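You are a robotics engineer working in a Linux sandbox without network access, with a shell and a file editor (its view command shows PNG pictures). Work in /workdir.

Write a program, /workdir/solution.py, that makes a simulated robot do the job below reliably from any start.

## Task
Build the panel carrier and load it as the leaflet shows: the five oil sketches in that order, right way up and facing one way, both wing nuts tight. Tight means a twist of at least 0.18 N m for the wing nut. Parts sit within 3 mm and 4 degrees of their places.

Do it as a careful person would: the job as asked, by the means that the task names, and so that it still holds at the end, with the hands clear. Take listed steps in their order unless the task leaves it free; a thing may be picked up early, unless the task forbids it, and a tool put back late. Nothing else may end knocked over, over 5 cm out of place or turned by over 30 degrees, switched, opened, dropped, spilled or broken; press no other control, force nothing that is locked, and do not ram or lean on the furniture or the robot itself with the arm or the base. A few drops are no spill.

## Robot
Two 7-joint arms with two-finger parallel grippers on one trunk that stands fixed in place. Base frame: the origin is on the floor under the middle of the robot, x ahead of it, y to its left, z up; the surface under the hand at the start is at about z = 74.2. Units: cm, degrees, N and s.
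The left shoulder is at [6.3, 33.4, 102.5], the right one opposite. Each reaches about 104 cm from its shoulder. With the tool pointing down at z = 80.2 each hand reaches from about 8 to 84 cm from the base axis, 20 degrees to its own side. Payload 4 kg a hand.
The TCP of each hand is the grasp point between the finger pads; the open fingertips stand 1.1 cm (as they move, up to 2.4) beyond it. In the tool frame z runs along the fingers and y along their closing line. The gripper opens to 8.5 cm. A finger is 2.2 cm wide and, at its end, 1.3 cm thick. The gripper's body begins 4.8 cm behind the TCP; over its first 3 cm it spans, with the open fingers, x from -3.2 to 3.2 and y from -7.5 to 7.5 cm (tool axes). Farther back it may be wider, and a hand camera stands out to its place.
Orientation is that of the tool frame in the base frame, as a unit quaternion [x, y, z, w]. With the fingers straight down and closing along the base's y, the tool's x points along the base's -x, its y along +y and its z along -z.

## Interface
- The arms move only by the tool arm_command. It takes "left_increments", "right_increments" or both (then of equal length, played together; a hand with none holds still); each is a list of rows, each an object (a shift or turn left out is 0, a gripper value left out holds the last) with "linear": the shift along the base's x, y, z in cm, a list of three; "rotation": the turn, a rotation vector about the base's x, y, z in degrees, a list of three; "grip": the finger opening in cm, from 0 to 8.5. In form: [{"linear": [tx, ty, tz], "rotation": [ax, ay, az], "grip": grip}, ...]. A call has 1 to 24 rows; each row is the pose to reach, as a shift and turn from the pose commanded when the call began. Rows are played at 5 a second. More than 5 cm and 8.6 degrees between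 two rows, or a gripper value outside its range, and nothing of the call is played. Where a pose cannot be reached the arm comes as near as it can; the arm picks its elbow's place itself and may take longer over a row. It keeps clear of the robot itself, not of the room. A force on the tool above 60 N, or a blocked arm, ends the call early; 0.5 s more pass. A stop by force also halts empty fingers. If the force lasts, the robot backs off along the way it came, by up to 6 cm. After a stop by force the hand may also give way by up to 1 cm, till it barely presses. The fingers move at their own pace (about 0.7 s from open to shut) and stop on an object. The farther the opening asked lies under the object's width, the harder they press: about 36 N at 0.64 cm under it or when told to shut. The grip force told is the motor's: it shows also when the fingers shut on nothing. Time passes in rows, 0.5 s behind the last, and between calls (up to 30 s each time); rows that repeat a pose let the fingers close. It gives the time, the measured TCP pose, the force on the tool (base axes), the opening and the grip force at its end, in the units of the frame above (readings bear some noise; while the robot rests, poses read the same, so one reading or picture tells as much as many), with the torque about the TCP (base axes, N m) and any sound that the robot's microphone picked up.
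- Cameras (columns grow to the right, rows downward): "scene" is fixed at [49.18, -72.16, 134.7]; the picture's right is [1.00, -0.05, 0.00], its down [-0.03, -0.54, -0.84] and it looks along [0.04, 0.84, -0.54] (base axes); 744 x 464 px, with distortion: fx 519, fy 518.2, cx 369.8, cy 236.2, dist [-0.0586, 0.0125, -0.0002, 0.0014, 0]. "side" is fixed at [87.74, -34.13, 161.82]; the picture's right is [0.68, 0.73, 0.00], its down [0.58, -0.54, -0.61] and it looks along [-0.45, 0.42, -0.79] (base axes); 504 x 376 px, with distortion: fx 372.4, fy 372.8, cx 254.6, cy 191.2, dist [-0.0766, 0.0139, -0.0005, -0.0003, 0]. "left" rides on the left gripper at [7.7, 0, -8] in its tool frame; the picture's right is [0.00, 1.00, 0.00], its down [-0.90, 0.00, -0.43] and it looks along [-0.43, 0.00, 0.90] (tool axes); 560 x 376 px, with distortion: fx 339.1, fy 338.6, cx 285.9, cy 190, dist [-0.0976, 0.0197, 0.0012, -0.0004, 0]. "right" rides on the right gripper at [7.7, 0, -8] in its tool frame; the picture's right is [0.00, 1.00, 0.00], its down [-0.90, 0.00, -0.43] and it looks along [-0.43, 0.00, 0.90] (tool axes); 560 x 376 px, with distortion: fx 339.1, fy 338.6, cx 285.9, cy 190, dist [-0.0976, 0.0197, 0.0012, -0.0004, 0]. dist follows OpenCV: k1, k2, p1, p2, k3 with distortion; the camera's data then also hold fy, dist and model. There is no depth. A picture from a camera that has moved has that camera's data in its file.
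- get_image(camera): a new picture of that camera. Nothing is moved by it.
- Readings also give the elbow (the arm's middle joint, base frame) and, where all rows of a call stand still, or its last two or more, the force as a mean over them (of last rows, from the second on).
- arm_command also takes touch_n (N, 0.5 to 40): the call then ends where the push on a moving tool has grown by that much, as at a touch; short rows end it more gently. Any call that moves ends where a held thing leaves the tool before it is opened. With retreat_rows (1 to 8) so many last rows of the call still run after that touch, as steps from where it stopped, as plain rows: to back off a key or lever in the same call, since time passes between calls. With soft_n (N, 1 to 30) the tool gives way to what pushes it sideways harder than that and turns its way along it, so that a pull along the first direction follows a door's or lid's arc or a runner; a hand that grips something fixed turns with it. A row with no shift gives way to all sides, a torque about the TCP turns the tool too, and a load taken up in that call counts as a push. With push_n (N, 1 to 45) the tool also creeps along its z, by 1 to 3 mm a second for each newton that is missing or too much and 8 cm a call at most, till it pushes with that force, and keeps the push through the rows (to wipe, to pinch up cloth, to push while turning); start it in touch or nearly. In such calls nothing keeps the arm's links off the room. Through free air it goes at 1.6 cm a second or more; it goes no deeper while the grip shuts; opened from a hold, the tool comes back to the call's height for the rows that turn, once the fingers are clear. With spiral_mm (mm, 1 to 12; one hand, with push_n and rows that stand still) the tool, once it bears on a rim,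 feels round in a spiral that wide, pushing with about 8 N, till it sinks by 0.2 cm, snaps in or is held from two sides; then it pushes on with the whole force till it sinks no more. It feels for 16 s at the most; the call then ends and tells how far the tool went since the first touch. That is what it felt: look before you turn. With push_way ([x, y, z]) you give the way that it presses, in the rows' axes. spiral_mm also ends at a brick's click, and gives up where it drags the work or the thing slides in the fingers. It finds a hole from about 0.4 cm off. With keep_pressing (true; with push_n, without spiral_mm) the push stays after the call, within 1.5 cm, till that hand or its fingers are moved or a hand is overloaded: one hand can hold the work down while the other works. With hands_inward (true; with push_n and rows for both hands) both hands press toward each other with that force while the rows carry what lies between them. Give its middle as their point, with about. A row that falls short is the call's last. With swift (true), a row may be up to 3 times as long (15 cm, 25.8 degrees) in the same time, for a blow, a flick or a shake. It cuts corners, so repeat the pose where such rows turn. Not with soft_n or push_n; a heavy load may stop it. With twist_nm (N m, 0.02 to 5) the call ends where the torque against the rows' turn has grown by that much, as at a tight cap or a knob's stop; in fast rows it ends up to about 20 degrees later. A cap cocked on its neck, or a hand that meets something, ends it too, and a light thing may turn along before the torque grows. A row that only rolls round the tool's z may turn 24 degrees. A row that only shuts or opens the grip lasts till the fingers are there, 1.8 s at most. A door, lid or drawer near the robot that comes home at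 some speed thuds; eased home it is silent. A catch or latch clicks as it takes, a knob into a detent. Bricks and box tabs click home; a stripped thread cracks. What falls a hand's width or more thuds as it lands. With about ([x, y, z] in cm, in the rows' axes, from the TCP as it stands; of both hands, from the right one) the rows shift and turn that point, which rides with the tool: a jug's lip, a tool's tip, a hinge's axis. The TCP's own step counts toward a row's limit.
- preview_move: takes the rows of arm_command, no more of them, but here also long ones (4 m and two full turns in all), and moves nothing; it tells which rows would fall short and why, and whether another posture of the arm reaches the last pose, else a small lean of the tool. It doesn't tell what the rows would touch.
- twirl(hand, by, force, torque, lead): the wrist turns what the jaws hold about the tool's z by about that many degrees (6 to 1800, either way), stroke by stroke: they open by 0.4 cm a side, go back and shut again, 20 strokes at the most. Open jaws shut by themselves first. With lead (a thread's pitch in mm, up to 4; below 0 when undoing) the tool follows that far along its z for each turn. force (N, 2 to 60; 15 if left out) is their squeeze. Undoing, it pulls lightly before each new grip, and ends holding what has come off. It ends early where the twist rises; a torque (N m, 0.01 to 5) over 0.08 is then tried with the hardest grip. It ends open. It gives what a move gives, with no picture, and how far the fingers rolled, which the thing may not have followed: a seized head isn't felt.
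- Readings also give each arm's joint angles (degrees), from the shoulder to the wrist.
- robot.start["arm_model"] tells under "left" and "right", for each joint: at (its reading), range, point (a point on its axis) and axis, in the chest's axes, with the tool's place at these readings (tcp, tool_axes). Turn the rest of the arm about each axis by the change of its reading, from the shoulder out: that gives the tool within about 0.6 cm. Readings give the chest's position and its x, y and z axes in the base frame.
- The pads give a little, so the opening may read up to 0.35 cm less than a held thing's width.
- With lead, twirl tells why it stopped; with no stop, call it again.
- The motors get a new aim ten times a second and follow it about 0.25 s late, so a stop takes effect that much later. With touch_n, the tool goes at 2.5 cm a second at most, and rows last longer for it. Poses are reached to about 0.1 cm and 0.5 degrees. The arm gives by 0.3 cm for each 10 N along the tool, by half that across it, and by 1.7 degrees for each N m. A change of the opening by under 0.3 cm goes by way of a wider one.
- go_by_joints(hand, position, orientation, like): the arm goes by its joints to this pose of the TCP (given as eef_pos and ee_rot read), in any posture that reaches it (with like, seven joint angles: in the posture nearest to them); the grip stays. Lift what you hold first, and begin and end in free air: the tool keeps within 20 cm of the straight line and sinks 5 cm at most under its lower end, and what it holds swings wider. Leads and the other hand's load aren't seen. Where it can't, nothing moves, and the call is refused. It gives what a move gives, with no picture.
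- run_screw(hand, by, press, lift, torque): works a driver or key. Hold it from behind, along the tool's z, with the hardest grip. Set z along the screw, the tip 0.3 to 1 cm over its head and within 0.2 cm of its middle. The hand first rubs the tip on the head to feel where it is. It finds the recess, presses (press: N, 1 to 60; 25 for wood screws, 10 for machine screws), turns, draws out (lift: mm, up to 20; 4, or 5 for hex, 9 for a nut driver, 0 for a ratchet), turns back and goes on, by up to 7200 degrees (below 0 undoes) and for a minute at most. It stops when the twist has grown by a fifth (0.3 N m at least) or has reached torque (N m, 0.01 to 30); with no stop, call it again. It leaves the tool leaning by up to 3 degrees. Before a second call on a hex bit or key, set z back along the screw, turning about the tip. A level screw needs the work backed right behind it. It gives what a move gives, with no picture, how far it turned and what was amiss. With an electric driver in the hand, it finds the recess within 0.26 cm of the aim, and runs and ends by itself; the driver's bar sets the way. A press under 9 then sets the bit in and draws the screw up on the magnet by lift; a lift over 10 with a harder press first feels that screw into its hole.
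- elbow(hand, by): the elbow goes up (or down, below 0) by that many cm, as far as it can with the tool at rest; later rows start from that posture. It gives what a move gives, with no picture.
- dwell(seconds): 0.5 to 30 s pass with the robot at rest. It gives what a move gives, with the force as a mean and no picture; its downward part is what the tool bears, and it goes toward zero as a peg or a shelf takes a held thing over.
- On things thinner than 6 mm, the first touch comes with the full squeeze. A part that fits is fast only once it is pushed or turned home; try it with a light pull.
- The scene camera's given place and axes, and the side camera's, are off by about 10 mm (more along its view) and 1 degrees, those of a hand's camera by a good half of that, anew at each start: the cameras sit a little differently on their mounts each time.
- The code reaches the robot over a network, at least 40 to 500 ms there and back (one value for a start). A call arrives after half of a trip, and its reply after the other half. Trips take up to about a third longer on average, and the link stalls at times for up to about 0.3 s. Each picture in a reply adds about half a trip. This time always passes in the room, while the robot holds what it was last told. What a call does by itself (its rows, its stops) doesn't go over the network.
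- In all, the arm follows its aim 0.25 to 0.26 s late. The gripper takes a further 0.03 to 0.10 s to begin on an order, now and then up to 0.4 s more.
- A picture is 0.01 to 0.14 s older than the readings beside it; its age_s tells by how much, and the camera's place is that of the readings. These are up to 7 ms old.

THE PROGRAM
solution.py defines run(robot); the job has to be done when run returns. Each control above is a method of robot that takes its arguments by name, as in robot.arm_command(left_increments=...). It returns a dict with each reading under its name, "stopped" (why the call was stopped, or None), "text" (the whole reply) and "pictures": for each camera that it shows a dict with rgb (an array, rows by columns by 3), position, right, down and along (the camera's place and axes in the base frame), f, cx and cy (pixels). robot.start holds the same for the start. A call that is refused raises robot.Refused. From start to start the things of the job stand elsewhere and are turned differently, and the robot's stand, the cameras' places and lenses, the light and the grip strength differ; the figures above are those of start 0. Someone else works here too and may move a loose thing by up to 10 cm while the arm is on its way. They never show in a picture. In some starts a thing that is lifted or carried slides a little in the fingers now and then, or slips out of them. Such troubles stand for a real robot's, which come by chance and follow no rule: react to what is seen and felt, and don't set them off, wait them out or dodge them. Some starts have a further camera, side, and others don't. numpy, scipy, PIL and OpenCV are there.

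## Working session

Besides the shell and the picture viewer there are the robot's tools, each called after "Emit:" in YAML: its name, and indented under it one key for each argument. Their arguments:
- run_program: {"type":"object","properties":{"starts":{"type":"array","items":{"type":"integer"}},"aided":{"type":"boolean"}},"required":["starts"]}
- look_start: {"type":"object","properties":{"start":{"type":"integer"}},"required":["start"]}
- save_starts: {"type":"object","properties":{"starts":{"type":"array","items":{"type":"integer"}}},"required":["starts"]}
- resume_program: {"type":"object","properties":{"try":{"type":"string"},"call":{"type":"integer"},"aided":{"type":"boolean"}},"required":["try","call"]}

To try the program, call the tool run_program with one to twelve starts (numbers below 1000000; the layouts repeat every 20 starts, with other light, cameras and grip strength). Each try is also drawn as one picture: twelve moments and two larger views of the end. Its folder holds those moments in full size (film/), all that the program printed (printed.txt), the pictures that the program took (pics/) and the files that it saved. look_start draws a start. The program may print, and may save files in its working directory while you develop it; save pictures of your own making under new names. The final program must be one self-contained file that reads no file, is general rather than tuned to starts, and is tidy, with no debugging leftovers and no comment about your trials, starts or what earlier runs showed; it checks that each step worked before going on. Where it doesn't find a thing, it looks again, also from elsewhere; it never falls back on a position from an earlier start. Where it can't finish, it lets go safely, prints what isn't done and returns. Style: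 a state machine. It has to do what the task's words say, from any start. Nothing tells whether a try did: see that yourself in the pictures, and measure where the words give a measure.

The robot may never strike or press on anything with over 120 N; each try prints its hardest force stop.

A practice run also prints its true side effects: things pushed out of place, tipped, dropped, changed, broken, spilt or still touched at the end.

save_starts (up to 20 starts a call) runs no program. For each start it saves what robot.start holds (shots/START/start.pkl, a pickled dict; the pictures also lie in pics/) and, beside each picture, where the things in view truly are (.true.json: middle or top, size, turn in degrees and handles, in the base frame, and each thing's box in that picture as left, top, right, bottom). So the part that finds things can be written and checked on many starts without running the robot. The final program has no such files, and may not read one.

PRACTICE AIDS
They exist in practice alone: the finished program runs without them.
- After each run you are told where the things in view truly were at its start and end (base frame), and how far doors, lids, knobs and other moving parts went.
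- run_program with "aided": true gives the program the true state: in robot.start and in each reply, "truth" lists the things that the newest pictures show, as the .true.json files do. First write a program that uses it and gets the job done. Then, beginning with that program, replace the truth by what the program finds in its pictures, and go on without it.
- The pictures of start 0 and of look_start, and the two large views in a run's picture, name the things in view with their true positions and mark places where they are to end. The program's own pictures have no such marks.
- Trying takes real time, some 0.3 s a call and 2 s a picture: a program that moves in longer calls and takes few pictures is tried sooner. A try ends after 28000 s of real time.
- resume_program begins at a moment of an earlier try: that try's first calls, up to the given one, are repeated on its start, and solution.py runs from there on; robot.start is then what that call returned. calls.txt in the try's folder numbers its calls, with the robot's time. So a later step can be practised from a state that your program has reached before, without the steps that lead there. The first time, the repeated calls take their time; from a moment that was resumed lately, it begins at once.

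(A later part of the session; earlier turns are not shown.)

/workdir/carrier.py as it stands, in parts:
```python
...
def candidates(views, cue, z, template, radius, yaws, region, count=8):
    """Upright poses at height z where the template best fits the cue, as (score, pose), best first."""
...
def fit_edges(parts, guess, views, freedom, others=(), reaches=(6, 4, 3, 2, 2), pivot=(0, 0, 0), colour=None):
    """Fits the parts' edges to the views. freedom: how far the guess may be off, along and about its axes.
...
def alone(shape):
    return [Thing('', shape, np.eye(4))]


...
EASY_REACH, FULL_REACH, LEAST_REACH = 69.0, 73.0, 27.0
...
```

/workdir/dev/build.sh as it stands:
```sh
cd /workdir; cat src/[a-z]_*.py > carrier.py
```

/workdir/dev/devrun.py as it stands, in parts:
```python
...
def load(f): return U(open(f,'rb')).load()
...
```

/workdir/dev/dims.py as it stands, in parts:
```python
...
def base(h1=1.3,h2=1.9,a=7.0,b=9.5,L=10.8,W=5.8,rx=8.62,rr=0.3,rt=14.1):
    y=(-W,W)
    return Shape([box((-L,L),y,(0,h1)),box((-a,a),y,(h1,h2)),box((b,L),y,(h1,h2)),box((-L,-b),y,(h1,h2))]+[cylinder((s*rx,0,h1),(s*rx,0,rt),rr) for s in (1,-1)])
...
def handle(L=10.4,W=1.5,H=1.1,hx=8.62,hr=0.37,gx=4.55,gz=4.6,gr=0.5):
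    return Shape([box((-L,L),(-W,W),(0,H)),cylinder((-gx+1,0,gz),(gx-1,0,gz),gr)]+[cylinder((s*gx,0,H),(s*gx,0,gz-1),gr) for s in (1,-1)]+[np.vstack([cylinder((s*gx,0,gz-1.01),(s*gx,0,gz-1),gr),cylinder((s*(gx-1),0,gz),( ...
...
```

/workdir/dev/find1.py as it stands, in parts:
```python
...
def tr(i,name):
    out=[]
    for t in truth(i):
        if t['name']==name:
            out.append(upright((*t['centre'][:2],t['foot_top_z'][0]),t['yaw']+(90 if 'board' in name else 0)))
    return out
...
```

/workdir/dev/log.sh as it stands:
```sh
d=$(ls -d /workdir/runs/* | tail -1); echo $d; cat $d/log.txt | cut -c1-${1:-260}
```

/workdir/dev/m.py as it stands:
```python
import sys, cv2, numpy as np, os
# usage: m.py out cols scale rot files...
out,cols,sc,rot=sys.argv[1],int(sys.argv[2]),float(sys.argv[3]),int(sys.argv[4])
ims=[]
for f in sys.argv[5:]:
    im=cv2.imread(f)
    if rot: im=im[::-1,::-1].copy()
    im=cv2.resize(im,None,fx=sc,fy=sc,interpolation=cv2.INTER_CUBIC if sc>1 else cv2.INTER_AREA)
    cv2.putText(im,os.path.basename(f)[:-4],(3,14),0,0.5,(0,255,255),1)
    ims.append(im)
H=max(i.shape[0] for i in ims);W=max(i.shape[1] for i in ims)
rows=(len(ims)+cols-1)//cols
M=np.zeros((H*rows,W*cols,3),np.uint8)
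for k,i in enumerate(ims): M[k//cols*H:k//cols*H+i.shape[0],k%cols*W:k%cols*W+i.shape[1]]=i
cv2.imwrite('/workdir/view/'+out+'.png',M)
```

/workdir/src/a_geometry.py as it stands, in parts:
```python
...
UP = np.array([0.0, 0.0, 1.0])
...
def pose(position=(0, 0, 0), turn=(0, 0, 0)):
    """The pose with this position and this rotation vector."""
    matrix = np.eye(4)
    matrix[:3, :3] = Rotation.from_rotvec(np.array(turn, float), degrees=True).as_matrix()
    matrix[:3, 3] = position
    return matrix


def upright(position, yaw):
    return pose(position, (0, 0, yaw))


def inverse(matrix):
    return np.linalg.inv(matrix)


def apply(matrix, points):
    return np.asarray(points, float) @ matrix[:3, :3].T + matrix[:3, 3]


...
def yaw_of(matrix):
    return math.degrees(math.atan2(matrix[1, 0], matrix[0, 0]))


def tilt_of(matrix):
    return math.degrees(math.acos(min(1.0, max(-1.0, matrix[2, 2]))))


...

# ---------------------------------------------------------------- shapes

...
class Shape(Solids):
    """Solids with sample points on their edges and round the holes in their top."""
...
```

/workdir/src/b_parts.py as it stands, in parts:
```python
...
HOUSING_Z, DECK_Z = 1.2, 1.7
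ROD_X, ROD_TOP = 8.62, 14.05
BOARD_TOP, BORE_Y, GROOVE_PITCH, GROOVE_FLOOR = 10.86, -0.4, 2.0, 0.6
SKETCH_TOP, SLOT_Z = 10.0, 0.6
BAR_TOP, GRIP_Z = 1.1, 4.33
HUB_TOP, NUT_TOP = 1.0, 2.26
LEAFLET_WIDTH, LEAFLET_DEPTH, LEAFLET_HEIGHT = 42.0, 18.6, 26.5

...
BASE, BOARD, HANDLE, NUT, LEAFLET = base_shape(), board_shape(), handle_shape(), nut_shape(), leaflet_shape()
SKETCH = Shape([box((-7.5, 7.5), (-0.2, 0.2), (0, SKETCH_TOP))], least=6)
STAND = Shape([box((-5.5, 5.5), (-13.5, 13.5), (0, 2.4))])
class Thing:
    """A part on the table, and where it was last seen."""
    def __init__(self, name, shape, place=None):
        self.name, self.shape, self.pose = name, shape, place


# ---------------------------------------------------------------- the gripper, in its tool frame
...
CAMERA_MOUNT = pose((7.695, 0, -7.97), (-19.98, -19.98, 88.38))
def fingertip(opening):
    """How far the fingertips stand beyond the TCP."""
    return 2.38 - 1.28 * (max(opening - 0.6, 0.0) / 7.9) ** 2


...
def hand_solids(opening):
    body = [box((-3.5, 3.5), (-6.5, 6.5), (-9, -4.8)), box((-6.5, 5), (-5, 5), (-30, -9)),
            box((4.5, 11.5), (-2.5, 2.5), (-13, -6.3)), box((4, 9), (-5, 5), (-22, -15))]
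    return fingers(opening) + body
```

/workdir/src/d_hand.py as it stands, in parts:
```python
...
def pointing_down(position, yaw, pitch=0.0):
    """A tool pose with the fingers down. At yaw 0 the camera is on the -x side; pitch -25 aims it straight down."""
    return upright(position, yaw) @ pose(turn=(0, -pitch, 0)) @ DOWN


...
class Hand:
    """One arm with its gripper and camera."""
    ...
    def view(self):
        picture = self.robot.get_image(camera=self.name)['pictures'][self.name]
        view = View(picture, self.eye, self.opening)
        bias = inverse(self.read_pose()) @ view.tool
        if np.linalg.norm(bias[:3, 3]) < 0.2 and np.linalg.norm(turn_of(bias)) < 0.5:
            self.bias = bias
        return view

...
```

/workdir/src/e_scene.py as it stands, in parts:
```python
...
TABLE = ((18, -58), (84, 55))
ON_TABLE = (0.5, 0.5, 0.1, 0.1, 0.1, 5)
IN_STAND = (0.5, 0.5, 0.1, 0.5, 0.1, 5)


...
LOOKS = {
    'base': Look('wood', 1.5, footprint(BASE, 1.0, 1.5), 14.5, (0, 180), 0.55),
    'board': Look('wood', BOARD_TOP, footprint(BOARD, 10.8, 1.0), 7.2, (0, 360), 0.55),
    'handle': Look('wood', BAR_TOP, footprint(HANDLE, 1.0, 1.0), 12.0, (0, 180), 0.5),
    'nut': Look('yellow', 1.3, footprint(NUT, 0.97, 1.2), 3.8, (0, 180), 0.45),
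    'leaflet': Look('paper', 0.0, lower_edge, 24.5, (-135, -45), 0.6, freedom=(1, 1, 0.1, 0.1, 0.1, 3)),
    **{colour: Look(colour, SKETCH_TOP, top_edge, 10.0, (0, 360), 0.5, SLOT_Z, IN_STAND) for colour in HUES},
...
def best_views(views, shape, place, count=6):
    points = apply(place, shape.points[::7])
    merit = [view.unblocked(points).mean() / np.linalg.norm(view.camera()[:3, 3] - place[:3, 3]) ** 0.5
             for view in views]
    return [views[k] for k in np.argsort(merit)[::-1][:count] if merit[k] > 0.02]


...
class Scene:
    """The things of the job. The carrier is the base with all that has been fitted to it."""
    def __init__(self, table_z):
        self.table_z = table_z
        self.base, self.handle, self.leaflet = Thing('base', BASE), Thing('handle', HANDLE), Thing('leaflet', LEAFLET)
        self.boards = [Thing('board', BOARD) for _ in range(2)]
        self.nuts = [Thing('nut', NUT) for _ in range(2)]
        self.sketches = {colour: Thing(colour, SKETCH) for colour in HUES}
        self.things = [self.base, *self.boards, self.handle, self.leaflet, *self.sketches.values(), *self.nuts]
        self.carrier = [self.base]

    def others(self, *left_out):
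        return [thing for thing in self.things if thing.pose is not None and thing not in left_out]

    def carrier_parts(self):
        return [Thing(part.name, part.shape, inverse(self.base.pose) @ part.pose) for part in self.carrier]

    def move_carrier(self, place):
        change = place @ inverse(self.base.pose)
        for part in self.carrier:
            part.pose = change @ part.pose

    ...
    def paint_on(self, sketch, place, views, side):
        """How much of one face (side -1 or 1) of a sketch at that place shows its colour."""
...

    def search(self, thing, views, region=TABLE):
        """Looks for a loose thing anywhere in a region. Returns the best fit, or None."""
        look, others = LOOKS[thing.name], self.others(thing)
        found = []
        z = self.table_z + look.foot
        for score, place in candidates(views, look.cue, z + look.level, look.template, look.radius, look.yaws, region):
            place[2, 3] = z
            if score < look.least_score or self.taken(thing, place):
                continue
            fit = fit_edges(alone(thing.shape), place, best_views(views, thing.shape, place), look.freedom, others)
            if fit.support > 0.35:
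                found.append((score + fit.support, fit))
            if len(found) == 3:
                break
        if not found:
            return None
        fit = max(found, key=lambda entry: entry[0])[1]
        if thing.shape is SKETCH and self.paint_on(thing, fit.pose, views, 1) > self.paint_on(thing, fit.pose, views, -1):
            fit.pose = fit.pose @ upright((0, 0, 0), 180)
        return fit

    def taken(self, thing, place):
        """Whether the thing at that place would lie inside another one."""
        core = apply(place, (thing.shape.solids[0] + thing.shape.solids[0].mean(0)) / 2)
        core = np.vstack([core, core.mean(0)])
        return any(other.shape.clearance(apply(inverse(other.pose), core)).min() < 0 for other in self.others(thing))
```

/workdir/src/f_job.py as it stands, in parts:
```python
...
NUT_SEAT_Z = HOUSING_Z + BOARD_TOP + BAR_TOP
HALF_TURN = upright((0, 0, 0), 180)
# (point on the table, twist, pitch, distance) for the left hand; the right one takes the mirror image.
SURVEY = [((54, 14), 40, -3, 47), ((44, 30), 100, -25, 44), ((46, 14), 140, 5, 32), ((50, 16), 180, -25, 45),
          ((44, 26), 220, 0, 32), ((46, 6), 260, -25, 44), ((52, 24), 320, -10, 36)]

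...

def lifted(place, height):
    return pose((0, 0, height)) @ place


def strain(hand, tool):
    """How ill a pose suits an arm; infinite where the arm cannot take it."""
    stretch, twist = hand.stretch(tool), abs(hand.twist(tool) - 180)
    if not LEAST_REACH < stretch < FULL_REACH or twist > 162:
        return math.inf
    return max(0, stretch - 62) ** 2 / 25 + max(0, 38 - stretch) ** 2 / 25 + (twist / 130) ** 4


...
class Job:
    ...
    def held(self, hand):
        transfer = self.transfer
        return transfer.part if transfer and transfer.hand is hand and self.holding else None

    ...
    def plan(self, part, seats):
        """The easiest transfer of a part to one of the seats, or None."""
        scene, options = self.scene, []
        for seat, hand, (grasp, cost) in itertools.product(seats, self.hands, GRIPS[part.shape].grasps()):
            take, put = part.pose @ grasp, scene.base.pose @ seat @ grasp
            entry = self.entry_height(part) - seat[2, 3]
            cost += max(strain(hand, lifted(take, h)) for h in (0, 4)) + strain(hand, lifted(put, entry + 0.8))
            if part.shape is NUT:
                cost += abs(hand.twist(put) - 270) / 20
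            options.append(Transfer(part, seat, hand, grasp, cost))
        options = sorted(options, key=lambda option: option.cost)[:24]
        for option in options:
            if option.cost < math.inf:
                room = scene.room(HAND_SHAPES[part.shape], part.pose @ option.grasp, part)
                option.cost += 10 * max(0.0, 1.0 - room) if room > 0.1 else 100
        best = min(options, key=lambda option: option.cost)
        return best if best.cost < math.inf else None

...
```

```bash
sh /workdir/dev/log.sh 130 | grep -v '^ '; cd /workdir; d=$(ls -d runs/* | tail -1);  python dev/m.py a 4 0.7 1 $(ls $d/pics/*.png | tail -8)
```

```text
/workdir/runs/017_start1
126 p0 resume diff [-0.30 -0.08 0.15 | 1.1 -0.6 -179.7]
126 p0 resume diff [-0.00 0.01 -0.01 | 0.0 -0.0 -0.0]
133 p1 stroke0  [-0.17 -0.07 1.76 | 0.1 -0.2 159.3] [-1.1 -1.   0.3] [-0.03, 0.03, 0.01] 1.17 t=302.4
136 p1 stroke1  [-0.17 -0.05 1.83 | 0.4 -0.4 158.9] [ 0.  -0.8  0.6] [0.01, -0.03, -0.01] 1.17 t=311.5
139 p1 stroke2  [-0.13 -0.15 1.89 | -0.0 -0.7 158.6] [-1.4  0.2  0. ] [0.03, 0.12, 0.02] 1.17 t=320.6
142 p1 stroke3  [-0.20 -0.12 1.78 | 1.1 -0.7 158.6] [-2.4 -0.1 -0.6] [-0.04, -0.02, -0.04] 1.25 t=329.7
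146 p2 stroke4  [-0.16 -0.04 1.69 | 0.8 -1.6 158.3] [-2.   0.5  0.6] [0.05, 0.03, 0.03] 1.22 t=339.4
149 p2 stroke5  [-0.01 -0.11 1.63 | 1.1 -0.7 158.3] [-0.4  0.4  0.2] [-0.02, 0.0, 0.03] 1.22 t=348.8
152 p2 stroke6  [-0.06 -0.24 1.31 | 0.1 -1.1 157.8] [0.  0.1 0.1] [-0.02, 0.01, -0.01] 1.22 t=358.9
155 p2 stroke7  [-0.02 0.00 1.51 | 0.3 -1.0 157.9] [0.  0.2 1.1] [0.01, 0.03, 0.01] 1.22 t=369.0
159 p3 stroke8  [-0.15 -0.06 1.47 | 0.4 0.1 158.1] [-0.1  0.4 -0.7] [0.02, -0.02, -0.01] 1.22 t=378.9
162 p3 stroke9  [-0.15 -0.25 1.23 | 0.6 -0.3 158.3] [-0.6 -0.6  0.6] [0.02, 0.01, 0.03] 1.22 t=388.8
165 p3 stroke10  [0.04 -0.06 1.42 | 0.2 -0.8 158.3] [-2.3 -2.6  1.6] [-0.07, 0.05, 0.05] 1.28 t=399.1
168 p3 stroke11 stopped in row 4 ( [0.02 0.04 1.19 | -0.2 -0.2 -37.5] [ 0.5  0.8 -0.2] [-0.01, -0.01, 0.01] 1.20 t=406.4
169 p3 step  [0.03 0.05 1.06 | -0.3 -0.2 -42.2] [-0.02 -0.06 -0.18] [-0.02, -0.02, -0.01] 1.20 t=407.9
170 p3 step  [0.02 -0.03 1.13 | -0.5 -0.1 -47.0] [-1.86 -0.26 -0.51] [0.0, 0.05, 0.02] 1.20 t=409.4
171 p3 stroke11 stopped in row 2 ( [0.01 -0.02 1.16 | -0.5 0.1 -54.6] [-0.2  0.2  0.7] [-0.01, -0.02, 0.0] 1.20 t=410.6
172 p3 step  [0.03 -0.08 1.15 | -0.7 -0.0 -59.7] [-0.42 -0.23 -0.29] [0.0, 0.05, 0.02] 1.20 t=412.1
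173 p3 step  [0.01 -0.09 1.14 | -0.8 0.1 -64.5] [-0.22 -0.23  0.05] [0.0, 0.01, 0.13] 1.42 t=413.6
174 p3 step  [0.07 -0.12 1.14 | -0.5 0.0 -69.2] [-2.55  0.16  0.31] [0.11, 0.04, 0.3] 1.58 t=415.1
175 p3 step  [-0.05 -0.22 1.15 | -0.9 0.1 -74.0] [-2.32  1.08  0.4 ] [0.02, 0.06, 0.34] 1.61 t=416.5
176 p3 step  [-0.15 -0.17 1.15 | -0.6 0.2 -79.0] [-2.88  2.59  0.13] [0.07, 0.06, 0.29] 1.59 t=417.9
177 p3 step  [-0.22 -0.10 1.16 | -0.8 -0.0 -84.2] [-2.67  3.6   1.56] [0.05, 0.03, 0.21] 1.52 t=419.4
178 p3 step  [-0.25 -0.11 1.15 | -0.9 0.1 -89.3] [-2.45  2.71  1.38] [0.14, 0.04, 0.26] 1.55 t=420.9
179 p3 step  [-0.13 -0.07 1.14 | -0.8 -0.1 -94.1] [-1.66  2.23  0.79] [0.08, 0.01, 0.27] 1.55 t=422.4
180 p3 step  [-0.18 -0.11 1.13 | -1.1 -0.1 -99.1] [-2.15  3.41  1.29] [0.1, -0.01, 0.25] 1.58 t=423.8
181 p3 step  [-0.03 -0.19 1.13 | -0.6 -0.0 -104.3] [-0.56  0.94  0.13] [0.03, 0.01, 0.26] 1.54 t=425.3
182 p3 step  [-0.16 -0.15 1.16 | -0.8 0.1 -109.0] [-1.42  2.22  0.25] [0.04, 0.03, 0.39] 1.64 t=426.8
186 p5 carrier [0.06 0.10 0.05 | -0.1 0.0 -0.2] 0.08 1452
Traceback (most recent call last):
carrier.Setback: the carrier is not where it was
186 p5 == end t=430 real=186
```

```bash
cd /workdir; python - <<'E'
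s=open('src/e_scene.py').read()
s=s.replace('''ON_TABLE = (0.5, 0.5, 0.1, 0.1, 0.1, 5)
IN_STAND = (0.5, 0.5, 0.1, 0.5, 0.1, 5)
''','''# How far a guess may be off, along and about a thing's own axes.
ON_TABLE = (0.5, 0.5, 0.01, 0.02, 0.02, 5)
IN_STAND = (0.5, 0.5, 0.01, 0.2, 0.02, 5)
IN_CARRIER = (0.3, 0.3, 0.2, 0.3, 0.3, 2)
LEAST_SUPPORT = 0.4
''')
s=s.replace("freedom=(1, 1, 0.1, 0.1, 0.1, 3)","freedom=(1, 1, 0.01, 0.02, 0.02, 3)")
s=s.replace("(-135, -45), 0.6, freedom=(1, 1, 0.01, 0.02, 0.02, 3))","(-135, -45), 0.6)")
s=s.replace('''        self.things = [self.base, *self.boards, self.handle, self.leaflet, *self.sketches.values(), *self.nuts]
''','''        self.stand = Thing('stand', STAND)
        self.sought = [*self.boards, self.handle, self.leaflet, *self.sketches.values(), *self.nuts]
        self.things = [self.base, self.stand, *self.sought]
''')
s=s.replace('''            fit = fit_edges(alone(thing.shape), place, best_views(views, thing.shape, place), look.freedom, others)
            if fit.support > 0.35:''','''            fit = self.fit_loose(thing, place, best_views(views, thing.shape, place))
            if fit.support > LEAST_SUPPORT:''')
s=s.replace('''        look, others = LOOKS[thing.name], self.others(thing)
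''','''        look = LOOKS[thing.name]
''')
s=s.replace('''    def search(self, thing, views, region=TABLE):
        """Looks for a loose thing anywhere in a region. Returns the best fit, or None."""''','''    def level(self, place, foot=0.0):
        return upright((*place[:2, 3], self.table_z + foot), yaw_of(place))

    def fit_loose(self, thing, guess, views):
        look = LOOKS[thing.name]
        return fit_edges(alone(thing.shape), self.level(guess, look.foot), views, look.freedom, self.others(thing),
                         colour=thing.colour)

    def fit_carrier(self, guess, views, *left_out):
        return fit_edges(self.carrier_parts(), self.level(guess), views, ON_TABLE, self.others(*self.carrier, *left_out))

    def search(self, thing, views, region=TABLE):
        """Looks for a loose thing anywhere in a region. Returns its pose, or None."""''')
s=s.replace('''        fit = max(found, key=lambda entry: entry[0])[1]
        if thing.shape is SKETCH and self.paint_on(thing, fit.pose, views, 1) > self.paint_on(thing, fit.pose, views, -1):
            fit.pose = fit.pose @ upright((0, 0, 0), 180)
        return fit
''','''        place = max(found, key=lambda entry: entry[0])[1].pose
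        if thing.colour and self.paint_on(thing, place, views, 1) > self.paint_on(thing, place, views, -1):
            return place @ HALF_TURN
        return place

    def search_carrier(self, views, region=TABLE, *left_out):
        """Looks for the carrier by its base and by the tops of its boards. Returns whether it was found."""
        fits = []
        for shape, name in ((BASE, 'base'), (BOARD, 'board')):
            look, parts = LOOKS[name], [part for part in self.carrier_parts() if part.shape is shape]
            if not parts:
                continue
            z = self.table_z + parts[0].pose[2, 3] + look.level
            for _, place in candidates(views, look.cue, z, look.template, look.radius, look.yaws, region, count=3):
                for turn in (np.eye(4), HALF_TURN):
                    guess = self.level(place @ inverse(parts[0].pose) @ turn)
                    fit = self.fit_carrier(guess, best_views(views, BASE, guess), *left_out)
                    if fit.support > LEAST_SUPPORT + 0.1:
                        turned = abs(yaw_of(inverse(self.base.pose) @ fit.pose))
                        fits.append((fit.support - 0.03 * turned / 180, fit.pose))
        if fits:
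            self.move_carrier(max(fits, key=lambda entry: entry[0])[1])
        return bool(fits)

    def search_all(self, views):
        """Finds everything anew. Returns the names of the things that were not found."""
        loose = [thing for thing in self.sought if thing not in self.carrier]
        for thing in loose + [self.stand]:
            thing.pose = None
        if self.base.pose is None:
            self.base.pose = np.eye(4)
        if not self.search_carrier(views):
            return ['base']
        for thing in loose:
            thing.pose = self.search(thing, views)
        self.place_stand()
        return [thing.name for thing in loose if thing.pose is None]

    def place_stand(self):
        """The stand is taken to lie under the sketches that are still in it."""
        places = [s.pose for s in self.sketches.values() if s.pose is not None and s not in self.carrier]
        if places:
            self.stand.pose = upright((*np.mean(places, 0)[:2, 3], self.table_z), yaw_of(places[0]))
''')
s=s.replace("            place[2, 3] = z\n","            place = self.level(place, look.foot)\n")
s=s.replace("for other in self.others(thing))","for other in self.others(thing, self.stand))")
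open('src/e_scene.py','w').write(s)
s=open('src/a_geometry.py').read()
s=s.replace('''def inverse(matrix):''','''def lifted(place, height):
    return pose((0, 0, height)) @ place


def inverse(matrix):''')
s=s.replace('''# ---------------------------------------------------------------- shapes''','''HALF_TURN = upright((0, 0, 0), 180)


# ---------------------------------------------------------------- shapes''')
open('src/a_geometry.py','w').write(s)
s=open('src/b_parts.py').read()
s=s.replace("        self.name, self.shape, self.pose = name, shape, place\n","        self.name, self.shape, self.pose = name, shape, place\n        self.colour = name if shape is SKETCH else None\n")
s=s.replace("HUB_TOP, NUT_TOP = 1.0, 2.26\n","HUB_TOP, NUT_TOP, THREAD_PITCH = 1.0, 2.26, 0.1\nNUT_SEAT_Z = HOUSING_Z + BOARD_TOP + BAR_TOP\n")
open('src/b_parts.py','w').write(s)
E
cat > src/f_plan.py <<'E'


# ---------------------------------------------------------------- choosing a hand and a grasp

class Grip:
    """How a kind of part is held.

    width: between the pads; opening: to come down with; tips: the fingertips' height over the part's foot;
    pitches: leans about the closing line; overhang: how far from the part's middle the camera has to stand
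    to see its end; aside: a shift of the tool (in its own frame) from which the seat is in plain view.
    """

    def __init__(self, width, opening, tips, aside, pitches=(0,), overhang=0.0):
        self.width, self.opening, self.tips, self.aside = width, opening, tips, aside
        self.pitches, self.overhang = pitches, overhang
        self.hand_shape = Shape(hand_solids(opening), spacing=0.7)

    def grasps(self):
        """Tool poses in the part's frame, each with a cost."""
        for pitch, turn in itertools.product(self.pitches, (np.eye(4), HALF_TURN)):
            tool = pointing_down((0, 0, 0), 0, pitch)
            tool[:3, 3] = self.tips * UP - apply(tool, (0, 0, fingertip(self.width)))
            tool[0, 3] -= max(0.0, self.overhang + apply(tool, CAMERA_MOUNT[:3, 3])[0])
            yield turn @ tool, abs(pitch) / 5


GRIPS = {
    BOARD: Grip(2.4, 4.2, BOARD_TOP - 3.4, (-7, 0, 0), (0, 15, -10)),
    SKETCH: Grip(0.4, 2.2, SKETCH_TOP - 1.6, (-3, 4, 0), (0, 12, 24, -10), overhang=9.2),
    HANDLE: Grip(3.0, 4.8, 0.25, (0, 4, 0), overhang=9.4),
    NUT: Grip(0.4, 2.2, 1.35, (-4, 0, 0)),
}


def strain(hand, tool):
    """How ill a pose suits an arm; infinite where the arm cannot take it."""
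    stretch, twist = hand.stretch(tool), abs(hand.twist(tool) - 180)
    if not LEAST_REACH < stretch < FULL_REACH or twist > 162:
        return math.inf
    return max(0, stretch - 62) ** 2 / 25 + max(0, 38 - stretch) ** 2 / 25 + (twist / 130) ** 4


class Transfer:
    """Taking a part with a hand and a grasp (a pose in the part's frame) to a seat in a host's frame."""

    def __init__(self, part, hand, grasp, host, seat, cost=0.0):
        self.part, self.hand, self.grasp, self.host, self.seat, self.cost = part, hand, grasp, host, seat, cost
        self.grip = GRIPS[part.shape]

    @property
    def entry(self):
        """How far over its seat the part first meets what guides it."""
        if self.host.shape is not BASE:
            return STAND.high[2] - SLOT_Z if self.part.colour else 0.0
        return (HOUSING_Z + BOARD_TOP if self.part.colour else ROD_TOP) - self.seat[2, 3]

    def take(self, height=0.0):
        """The tool's pose for taking the part, raised by a height."""
        return lifted(self.part.pose @ self.grasp, height)

    def put(self, height=0.0):
        """The tool's pose with the part in its seat, raised by a height."""
        return lifted(self.host.pose @ self.seat @ self.grasp, height)

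    def misfit(self):
        """The held part's pose in the frame of its seat."""
        return inverse(self.host.pose @ self.seat) @ self.hand.tool @ inverse(self.grasp)

    def put_strain(self):
        cost = strain(self.hand, self.put(self.entry + 0.8))
        if self.part.shape is NUT and self.host.shape is BASE:
            cost += abs(self.hand.twist(self.put()) - STROKE_START) / 10
        return cost


STROKE_START = 280.0


def plan(scene, hands, part, host, seats):
    """The easiest transfer of a part to one of the seats, or None."""
    grip, options = GRIPS[part.shape], []
    for hand, (grasp, cost) in itertools.product(hands, grip.grasps()):
        choices = [Transfer(part, hand, grasp, host, seat) for seat in seats]
        best = min(choices, key=Transfer.put_strain)
        best.cost = cost + best.put_strain() + max(strain(hand, best.take(height)) for height in (0, 3))
        if best.cost < math.inf:
            room = min(scene.room(grip.hand_shape, best.take(height), part) for height in (0, 3, 6))
            if room > 0:
                best.cost += 10 * max(0.0, 1.0 - room)
                options.append(best)
    return min(options, key=lambda option: option.cost, default=None)


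def plan_pair(scene, hands, parts, seats, turns=(0,)):
    """The next transfer of like parts to like seats, paired so that the last one is easy too."""
    free = [seat for seat in seats
            if all(np.linalg.norm((scene.base.pose @ seat - part.pose)[:3, 3]) > 1 for part in scene.carrier)]
    pairings = [[plan(scene, hands, part, scene.base, [seat @ upright((0, 0, 0), turn) for turn in turns])
                 for part, seat in zip(parts, order)] for order in itertools.permutations(free)]
    best = min(pairings, key=lambda pairing: sum(option.cost if option else 1000 for option in pairing))
    return min(filter(None, best), key=lambda option: option.cost, default=None)


def next_parts(scene, order):
    """The parts of the leaflet's first step that is not done."""
    steps = [scene.boards, *([scene.sketches[colour]] for colour in order), [scene.handle], scene.nuts]
    return next(filter(None, ([part for part in step if part not in scene.carrier] for step in steps)), [])


def plan_step(scene, hands, parts, order):
    """The transfer that takes one of these parts to its place in the carrier, or None."""
    part = parts[0]
    if part.shape is BOARD:
        seats = [upright((side * (ROD_X + BORE_Y), 0, HOUSING_Z), side * 90) for side in (-1, 1)]
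        return plan_pair(scene, hands, parts, seats)
    if part.shape is NUT:
        seats = [pose((side * ROD_X, 0, NUT_SEAT_Z)) for side in (-1, 1)]
        return plan_pair(scene, hands, parts, seats, range(0, 360, 10))
    if part.shape is HANDLE:
        seats = [upright((0, 0, HOUSING_Z + BOARD_TOP), yaw) for yaw in (0, 180)]
    else:
        seats = [pose((0, (2 - order.index(part.colour)) * GROOVE_PITCH, DECK_Z))]
    return plan(scene, hands, part, scene.base, seats)
E
mv src/f_job.py dev/f_job_old.py; sh dev/build.sh; cat > dev/plan1.py <<'E'
from find1 import *
import pickle
ORDER=('purple','blue','green','yellow','red')
class R: pass
def mk(i):
    r=R(); r.start=pickle.load(open(f'/workdir/shots/{i}/start.pkl','rb')); hands=[Hand(r,n) for n in('right','left')]
    sc=Scene(74.2); sc.base.pose=tr(i,'carrier base')[0]; sc.handle.pose=tr(i,'carrying handle')[0]
    for t,p in zip(sc.boards+sc.nuts,tr(i,'grooved end board')+tr(i,'wing nut')): t.pose=p
    for c in ORDER: sc.sketches[c].pose=tr(i,c+' oil sketch')[0]
    sc.place_stand()
    L=tr(i,'leaflet')
    sc.leaflet.pose=L[0]@pose((0,-9.5,0)) if L else upright((sc.base.pose[0,3]+28,0,74.2),-90)
    if sc.base.pose[:3,1]@sc.sketches['red'].pose[:3,1]<0: sc.base.pose=sc.base.pose@HALF_TURN
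    return sc,hands
def go(sc,hands):
    out=[]
    while parts:=next_parts(sc,ORDER):
        t=plan_step(sc,hands,parts,ORDER)
        if t is None: out.append(parts[0].name.upper()+' NONE'); break
        room=sc.room(t.grip.hand_shape,t.take(),t.part)
        out.append(f"{t.part.name[:2]}{t.hand.name[0].upper()} {t.cost:.0f}"+(f" p{180-tilt_of(t.grasp):.0f}" if tilt_of(t.grasp)<179 else '')+(f" r{room:.1f}" if room<1.5 else ''))
        t.part.pose=sc.base.pose@t.seat; sc.carrier.append(t.part)
    return out
if __name__=='__main__':
  for i in range(20):
    t=time.time(); print(i,' | '.join(go(*mk(i))),round(time.time()-t))
E
cd dev; python plan1.py
```

```text
0 boL 0 r1.5 | boL 0 r1.2 | puL 4 p10 | blR 6 | grL 4 p10 | yeR 3 | reR 2 | haL 0 | nuL 1 | nuL 1 5
1 boL 1 | boL 2 | puR 0 | blR 0 | grR 0 | yeR 0 | reR 0 | haL 0 | nuR 1 | nuL 1 5
2 boR 0 | boR 0 | puR 0 | blR 0 | grR 2 | yeR 0 | reR 0 | haL 0 | nuL 1 | nuR 1 5
3 boL 0 | boR 1 | puR 0 | blR 0 | grR 0 | yeR 0 | reR 0 | haL 0 | nuR 1 | NUT NONE 4
4 boL 0 | boL 0 | puR 0 | blR 0 | grR 0 | yeR 0 | reR 0 | haL 0 | nuR 0 | nuL 6 r0.4 4
5 boL 0 | boR 1 | puR 0 | blR 0 | grR 0 | yeR 0 | reR 0 | haL 0 r1.1 | nuL 0 r1.1 | nuR 0 r1.5 5
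6 boL 0 | boR 1 | puR 2 | blR 1 | grR 4 | yeR 1 | reR 1 | haL 0 | nuR 1 | nuL 1 r1.2 5
7 boL 0 | boL 1 | puR 1 | blR 0 | grR 2 | yeR 0 | reR 0 | haL 0 | nuL 1 | nuL 1 4
8 boR 1 | boL 1 | puR 0 | blR 0 | grR 0 | yeR 0 | reR 0 | haL 0 r1.5 | nuR 1 r1.1 | nuL 2 5
9 boL 0 | boL 1 | puR 0 | blR 0 | grR 0 | yeR 0 | reR 0 | haL 0 | nuR 1 | nuL 3 r0.8 4
10 boR 0 | boR 0 | puR 0 | blR 0 | grR 0 | yeR 0 | reR 0 | haL 3 | nuL 1 | nuR 8 r0.2 4
11 boL 0 r1.3 | boR 4 p10 | puR 0 | blR 0 | grR 0 | yeR 1 | reR 0 | haL 1 | nuR 2 | nuL 5 4
12 boR 0 | boR 0 | puR 0 | blR 0 | grR 2 | yeR 0 | reR 0 | haR 0 | nuL 0 | nuL 1 5
13 boL 0 | boL 1 | puR 0 | blR 0 | grR 0 | yeR 0 | reR 0 | haL 0 | nuL 1 | NUT NONE 7
14 boL 0 | boR 0 | puL 4 p10 | blR 0 | grL 3 p10 | yeR 0 | reR 1 | haL 0 | nuL 1 | nuL 4 r0.6 5
15 boL 1 | boL 2 r0.8 | puR 0 | blR 0 | grR 0 | yeR 1 | reR 0 | haL 1 | nuR 0 | nuR 1 4
16 boL 0 | boL 1 | puR 1 | blR 1 | grR 0 | yeR 0 | reR 0 | haL 0 | nuR 1 | NUT NONE 4
17 boL 1 | boR 4 | puR 1 | blR 2 | grR 0 | yeR 5 | reR 0 | haL 0 | nuL 2 | nuR 5 3
18 boL 1 r0.9 | boL 0 | puR 2 | blR 1 | grR 1 | yeR 1 | reR 0 | haL 0 | nuL 3 r0.8 | nuR 3 5
19 boL 0 | boR 1 | puR 0 | blR 0 | grR 0 | yeR 0 | reR 0 | haR 0 | nuR 2 r1.3 | nuR 7 r0.4 5
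```

```bash
cd /workdir; ls; wc -l src/*.py dev/*.py; cat src/a_geometry.py src/b_parts.py
```

```text
__pycache__
carrier.py
dev
pics
runs
shots
solution.py
src
start0
view
  162 src/a_geometry.py
   87 src/b_parts.py
  356 src/c_vision.py
  137 src/d_hand.py
  160 src/e_scene.py
  123 src/f_plan.py
   80 dev/cal0.py
   11 dev/cal1.py
   27 dev/col.py
   23 dev/col2.py
   13 dev/cue1.py
    5 dev/dbg.py
   60 dev/devrun.py
   75 dev/dims.py
   12 dev/dims1.py
  308 dev/f_job_old.py
   24 dev/find1.py
   18 dev/find2.py
   17 dev/find3.py
   11 dev/find4.py
   11 dev/leaf1.py
   17 dev/lv.py
   15 dev/m.py
   14 dev/meas0.py
   10 dev/mont.py
   26 dev/plan1.py
   11 dev/reach.py
   29 dev/survey_solution.py
   12 dev/t1.py
   13 dev/truth.py
 1867 total
import itertools
import math

import cv2
import numpy as np
from scipy import fft
from scipy.optimize import least_squares
from scipy.spatial import ConvexHull, cKDTree
from scipy.spatial.transform import Rotation

UP = np.array([0.0, 0.0, 1.0])


# ---------------------------------------------------------------- poses (4 x 4, cm, degrees)

def pose(position=(0, 0, 0), turn=(0, 0, 0)):
    """The pose with this position and this rotation vector."""
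    matrix = np.eye(4)
    matrix[:3, :3] = Rotation.from_rotvec(np.array(turn, float), degrees=True).as_matrix()
    matrix[:3, 3] = position
    return matrix


def upright(position, yaw):
    return pose(position, (0, 0, yaw))


def lifted(place, height):
    return pose((0, 0, height)) @ place


def inverse(matrix):
    return np.linalg.inv(matrix)


def apply(matrix, points):
    return np.asarray(points, float) @ matrix[:3, :3].T + matrix[:3, 3]


def turn_of(matrix):
    return Rotation.from_matrix(matrix[:3, :3]).as_rotvec(degrees=True)


def yaw_of(matrix):
    return math.degrees(math.atan2(matrix[1, 0], matrix[0, 0]))


def tilt_of(matrix):
    return math.degrees(math.acos(min(1.0, max(-1.0, matrix[2, 2]))))


def wrap(angle, period=360.0):
    return (angle + period / 2) % period - period / 2


def unit(vectors):
    vectors = np.asarray(vectors, float)
    return vectors / (np.linalg.norm(vectors, axis=-1, keepdims=True) + 1e-12)


def distance(a, b):
    """The level distance between two poses."""
    return float(np.linalg.norm(a[:2, 3] - b[:2, 3]))


def from_axes(position, axes):
    left, _, right = np.linalg.svd(np.array(axes, float).T)
    matrix = pose(position)
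    matrix[:3, :3] = left @ right
    return matrix


HALF_TURN = upright((0, 0, 0), 180)


# ---------------------------------------------------------------- shapes

def box(x, y, z):
    return np.array(list(itertools.product(x, y, z)), float)


def ring(centre, u, v, count=20):
    angles = np.linspace(0, 2 * np.pi, count, endpoint=False)[:, None]
    return np.array(centre, float) + np.cos(angles) * u + np.sin(angles) * v


def cylinder(start, end, radius, end_radius=None):
    axis = unit(np.subtract(end, start))
    u = unit(np.cross(axis, (0.0, 1.0, 0.0) if abs(axis[1]) < 0.9 else UP))
    v = np.cross(axis, u)
    end_radius = end_radius or radius
    return np.vstack([ring(start, radius * u, radius * v), ring(end, end_radius * u, end_radius * v)])


class Solids:
    """A union of convex solids, each given by its corners."""

    def __init__(self, solids):
        self.solids = solids
        self.hulls = [ConvexHull(solid) for solid in solids]
        self.planes = [np.unique(np.round(hull.equations, 6), axis=0) for hull in self.hulls]
        self.corners = np.vstack(solids)
        self.low, self.high = self.corners.min(0), self.corners.max(0)

    def clearance(self, points):
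        """About how far each point lies outside."""
        return np.min([(points @ p[:, :3].T + p[:, 3]).max(1) for p in self.planes], axis=0)

    def hides(self, points, eye, grow=-0.01):
        """Which points lie behind the solids, seen from the eye."""
        hidden = np.zeros(len(points), bool)
        for planes in self.planes:
            at_point = points @ planes[:, :3].T + planes[:, 3] - grow
            slope = planes[:, :3] @ eye + planes[:, 3] - grow - at_point
            slope[np.abs(slope) < 1e-9] = 1e-9
            crossing = -at_point / slope
            enter = np.where(slope < 0, crossing, 0).max(1)
            leave = np.where(slope > 0, crossing, 1).min(1)
            hidden |= np.maximum(enter, 0) < np.minimum(leave, 1)
        return hidden


class Shape(Solids):
    """Solids with sample points on their edges and round the holes in their top."""

    def __init__(self, solids, holes=(), spacing=0.25, least=1):
        super().__init__(solids)
        self.holes = holes
        edges = [edge for hull in self.hulls for edge in self._edges(hull)]
        for centre, radius in holes:
            rim = ring(centre, (radius, 0, 0), (0, radius, 0))
            edges += [(a, b, UP, UP) for a, b in zip(rim, np.roll(rim, 1, 0))]
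        samples, weights = [], []
        for a, b, first, second in edges:
            count = max(least, round(np.linalg.norm(b - a) / spacing))
            samples += [(a + (b - a) * (k + 0.5) / count, unit(b - a), first, second) for k in range(count)]
            weights += [min(1.0, (6 / count) ** 0.5)] * count
        points, tangents, first, second = np.array(samples).transpose(1, 0, 2)
        cosine = (first * second).sum(1)
        sharp = (cosine < 0.8) | (cosine > 0.9999)
        outside = points + 0.004 * (first + second)
        across = 0.02 * unit(first - second) * sharp[:, None]
        keep = np.minimum(self.clearance(outside + across), self.clearance(outside - across)) > 0
        self.points, self.tangents, self.sharp = points[keep], tangents[keep], sharp[keep]
        self.normals, self.weights = np.stack([first[keep], second[keep]]), np.array(weights)[keep]

    @staticmethod
    def _edges(hull):
        for i, neighbours in enumerate(hull.neighbors):
            for j in neighbours[neighbours > i]:
                first, second = hull.equations[i, :3], hull.equations[j, :3]
                if first @ second < 0.9999:
                    a, b = hull.points[np.intersect1d(hull.simplices[i], hull.simplices[j])]
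                    yield a, b, first, second

    def outline(self, eye):
        """The edge samples that show from the eye, as rows: point, tangent, outward way on a silhouette, weight."""
        facing = ((eye - self.points) * self.normals).sum(2) > 0
        shown = np.where(self.sharp, facing.any(0), facing[0] != facing[1])
        shown[shown] = ~self.hides(self.points[shown], eye)
        outward = self.normals.sum(0) * (facing[0] != facing[1])[:, None]
        return np.c_[self.points, self.tangents, outward, self.weights][shown]


# ---------------------------------------------------------------- the parts
# Each part's frame has its origin in the middle of its foot, x along its length and z up.

HOUSING_Z, DECK_Z = 1.2, 1.7
ROD_X, ROD_TOP = 8.62, 14.05
BOARD_TOP, BORE_Y, GROOVE_PITCH, GROOVE_FLOOR = 10.86, -0.4, 2.0, 0.6
SKETCH_TOP, SLOT_Z = 10.0, 0.6
BAR_TOP, GRIP_Z = 1.1, 4.33
HUB_TOP, NUT_TOP, THREAD_PITCH = 1.0, 2.26, 0.1
NUT_SEAT_Z = HOUSING_Z + BOARD_TOP + BAR_TOP
LEAFLET_WIDTH, LEAFLET_DEPTH, LEAFLET_HEIGHT = 42.0, 18.6, 26.5


def base_shape():
    width = (-5.8, 5.8)
    solids = [box((-10.8, 10.8), width, (0, HOUSING_Z))]
    solids += [box(x, width, (HOUSING_Z, DECK_Z)) for x in ((-10.8, -9.48), (-6.95, 6.95), (9.48, 10.8))]
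    solids += [cylinder((x, 0, HOUSING_Z), (x, 0, ROD_TOP), 0.29) for x in (-ROD_X, ROD_X)]
    return Shape(solids)


def board_shape():
    """The grooves are on the +y side."""
    walls = [-5.6] + [k * GROOVE_PITCH + side * 0.28 for k in range(-2, 3) for side in (-1, 1)] + [5.6]
    solids = [box((-5.6, 5.6), (-1.2, GROOVE_FLOOR), (0, BOARD_TOP))]
    solids += [box(rib, (GROOVE_FLOOR, 1.2), (0, BOARD_TOP)) for rib in zip(walls[::2], walls[1::2])]
    return Shape(solids, [((0, BORE_Y, BOARD_TOP), 0.355)], spacing=0.2)


def handle_shape():
    solids = [box((-10.4, 10.4), (-1.5, 1.5), (0, BAR_TOP)), cylinder((-3.6, 0, GRIP_Z), (3.6, 0, GRIP_Z), 0.45)]
    solids += [cylinder((x, 0, BAR_TOP), (x, 0, GRIP_Z - 0.8), 0.45) for x in (-4.5, 4.5)]
    return Shape(solids, [((x, 0, BAR_TOP), 0.365) for x in (-ROD_X, ROD_X)], spacing=0.2)


def nut_shape():
    wings = [cylinder((x, -0.2, 1.58), (x, 0.2, 1.58), 0.66) for x in (-1.2, 1.2)]
    return Shape([cylinder((0, 0, 0), (0, 0, HUB_TOP), 0.85)] + wings, [((0, 0, HUB_TOP), 0.31)], spacing=0.1)


def leaflet_shape():
    """The origin is the middle of the lower edge; the sheet leans back toward +y."""
    side = [(0, 0), (LEAFLET_DEPTH, LEAFLET_HEIGHT), (LEAFLET_DEPTH, 0)]
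    return Shape([np.array([(x, y, z) for x in (-LEAFLET_WIDTH / 2, LEAFLET_WIDTH / 2) for y, z in side])],
                 spacing=0.5)


BASE, BOARD, HANDLE, NUT, LEAFLET = base_shape(), board_shape(), handle_shape(), nut_shape(), leaflet_shape()
SKETCH = Shape([box((-7.5, 7.5), (-0.2, 0.2), (0, SKETCH_TOP))], least=6)
STAND = Shape([box((-5.5, 5.5), (-13.5, 13.5), (0, 2.4))])


class Thing:
    """A part on the table, and where it was last seen."""

    def __init__(self, name, shape, place=None):
        self.name, self.shape, self.pose = name, shape, place
        self.colour = name if shape is SKETCH else None


# ---------------------------------------------------------------- the gripper, in its tool frame

WRIST_BACK = 30.95
CAMERA_MOUNT = pose((7.695, 0, -7.97), (-19.98, -19.98, 88.38))


def fingertip(opening):
    """How far the fingertips stand beyond the TCP."""
    return 2.38 - 1.28 * (max(opening - 0.6, 0.0) / 7.9) ** 2


def fingers(opening):
    tip, half = fingertip(opening), opening / 2
    solids = []
    for side in (-1, 1):
        solids.append(box((-1.1, 1.1), (side * half, side * (half + 1.35)), (tip - 3.8, tip)))
        solids.append(box((-1.5, 1.5), (side * half, side * (half + 1.9)), (tip - 6, tip - 2.6)))
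        solids.append(box((-1.9, 1.9), (0, side * min(7.5, half + 5.8)), (-8, tip - 5.0)))
    return solids


def hand_solids(opening):
    body = [box((-3.5, 3.5), (-6.5, 6.5), (-9, -4.8)), box((-6.5, 5), (-5, 5), (-30, -9)),
            box((4.5, 11.5), (-2.5, 2.5), (-13, -6.3)), box((4, 9), (-5, 5), (-22, -15))]
    return fingers(opening) + body
```

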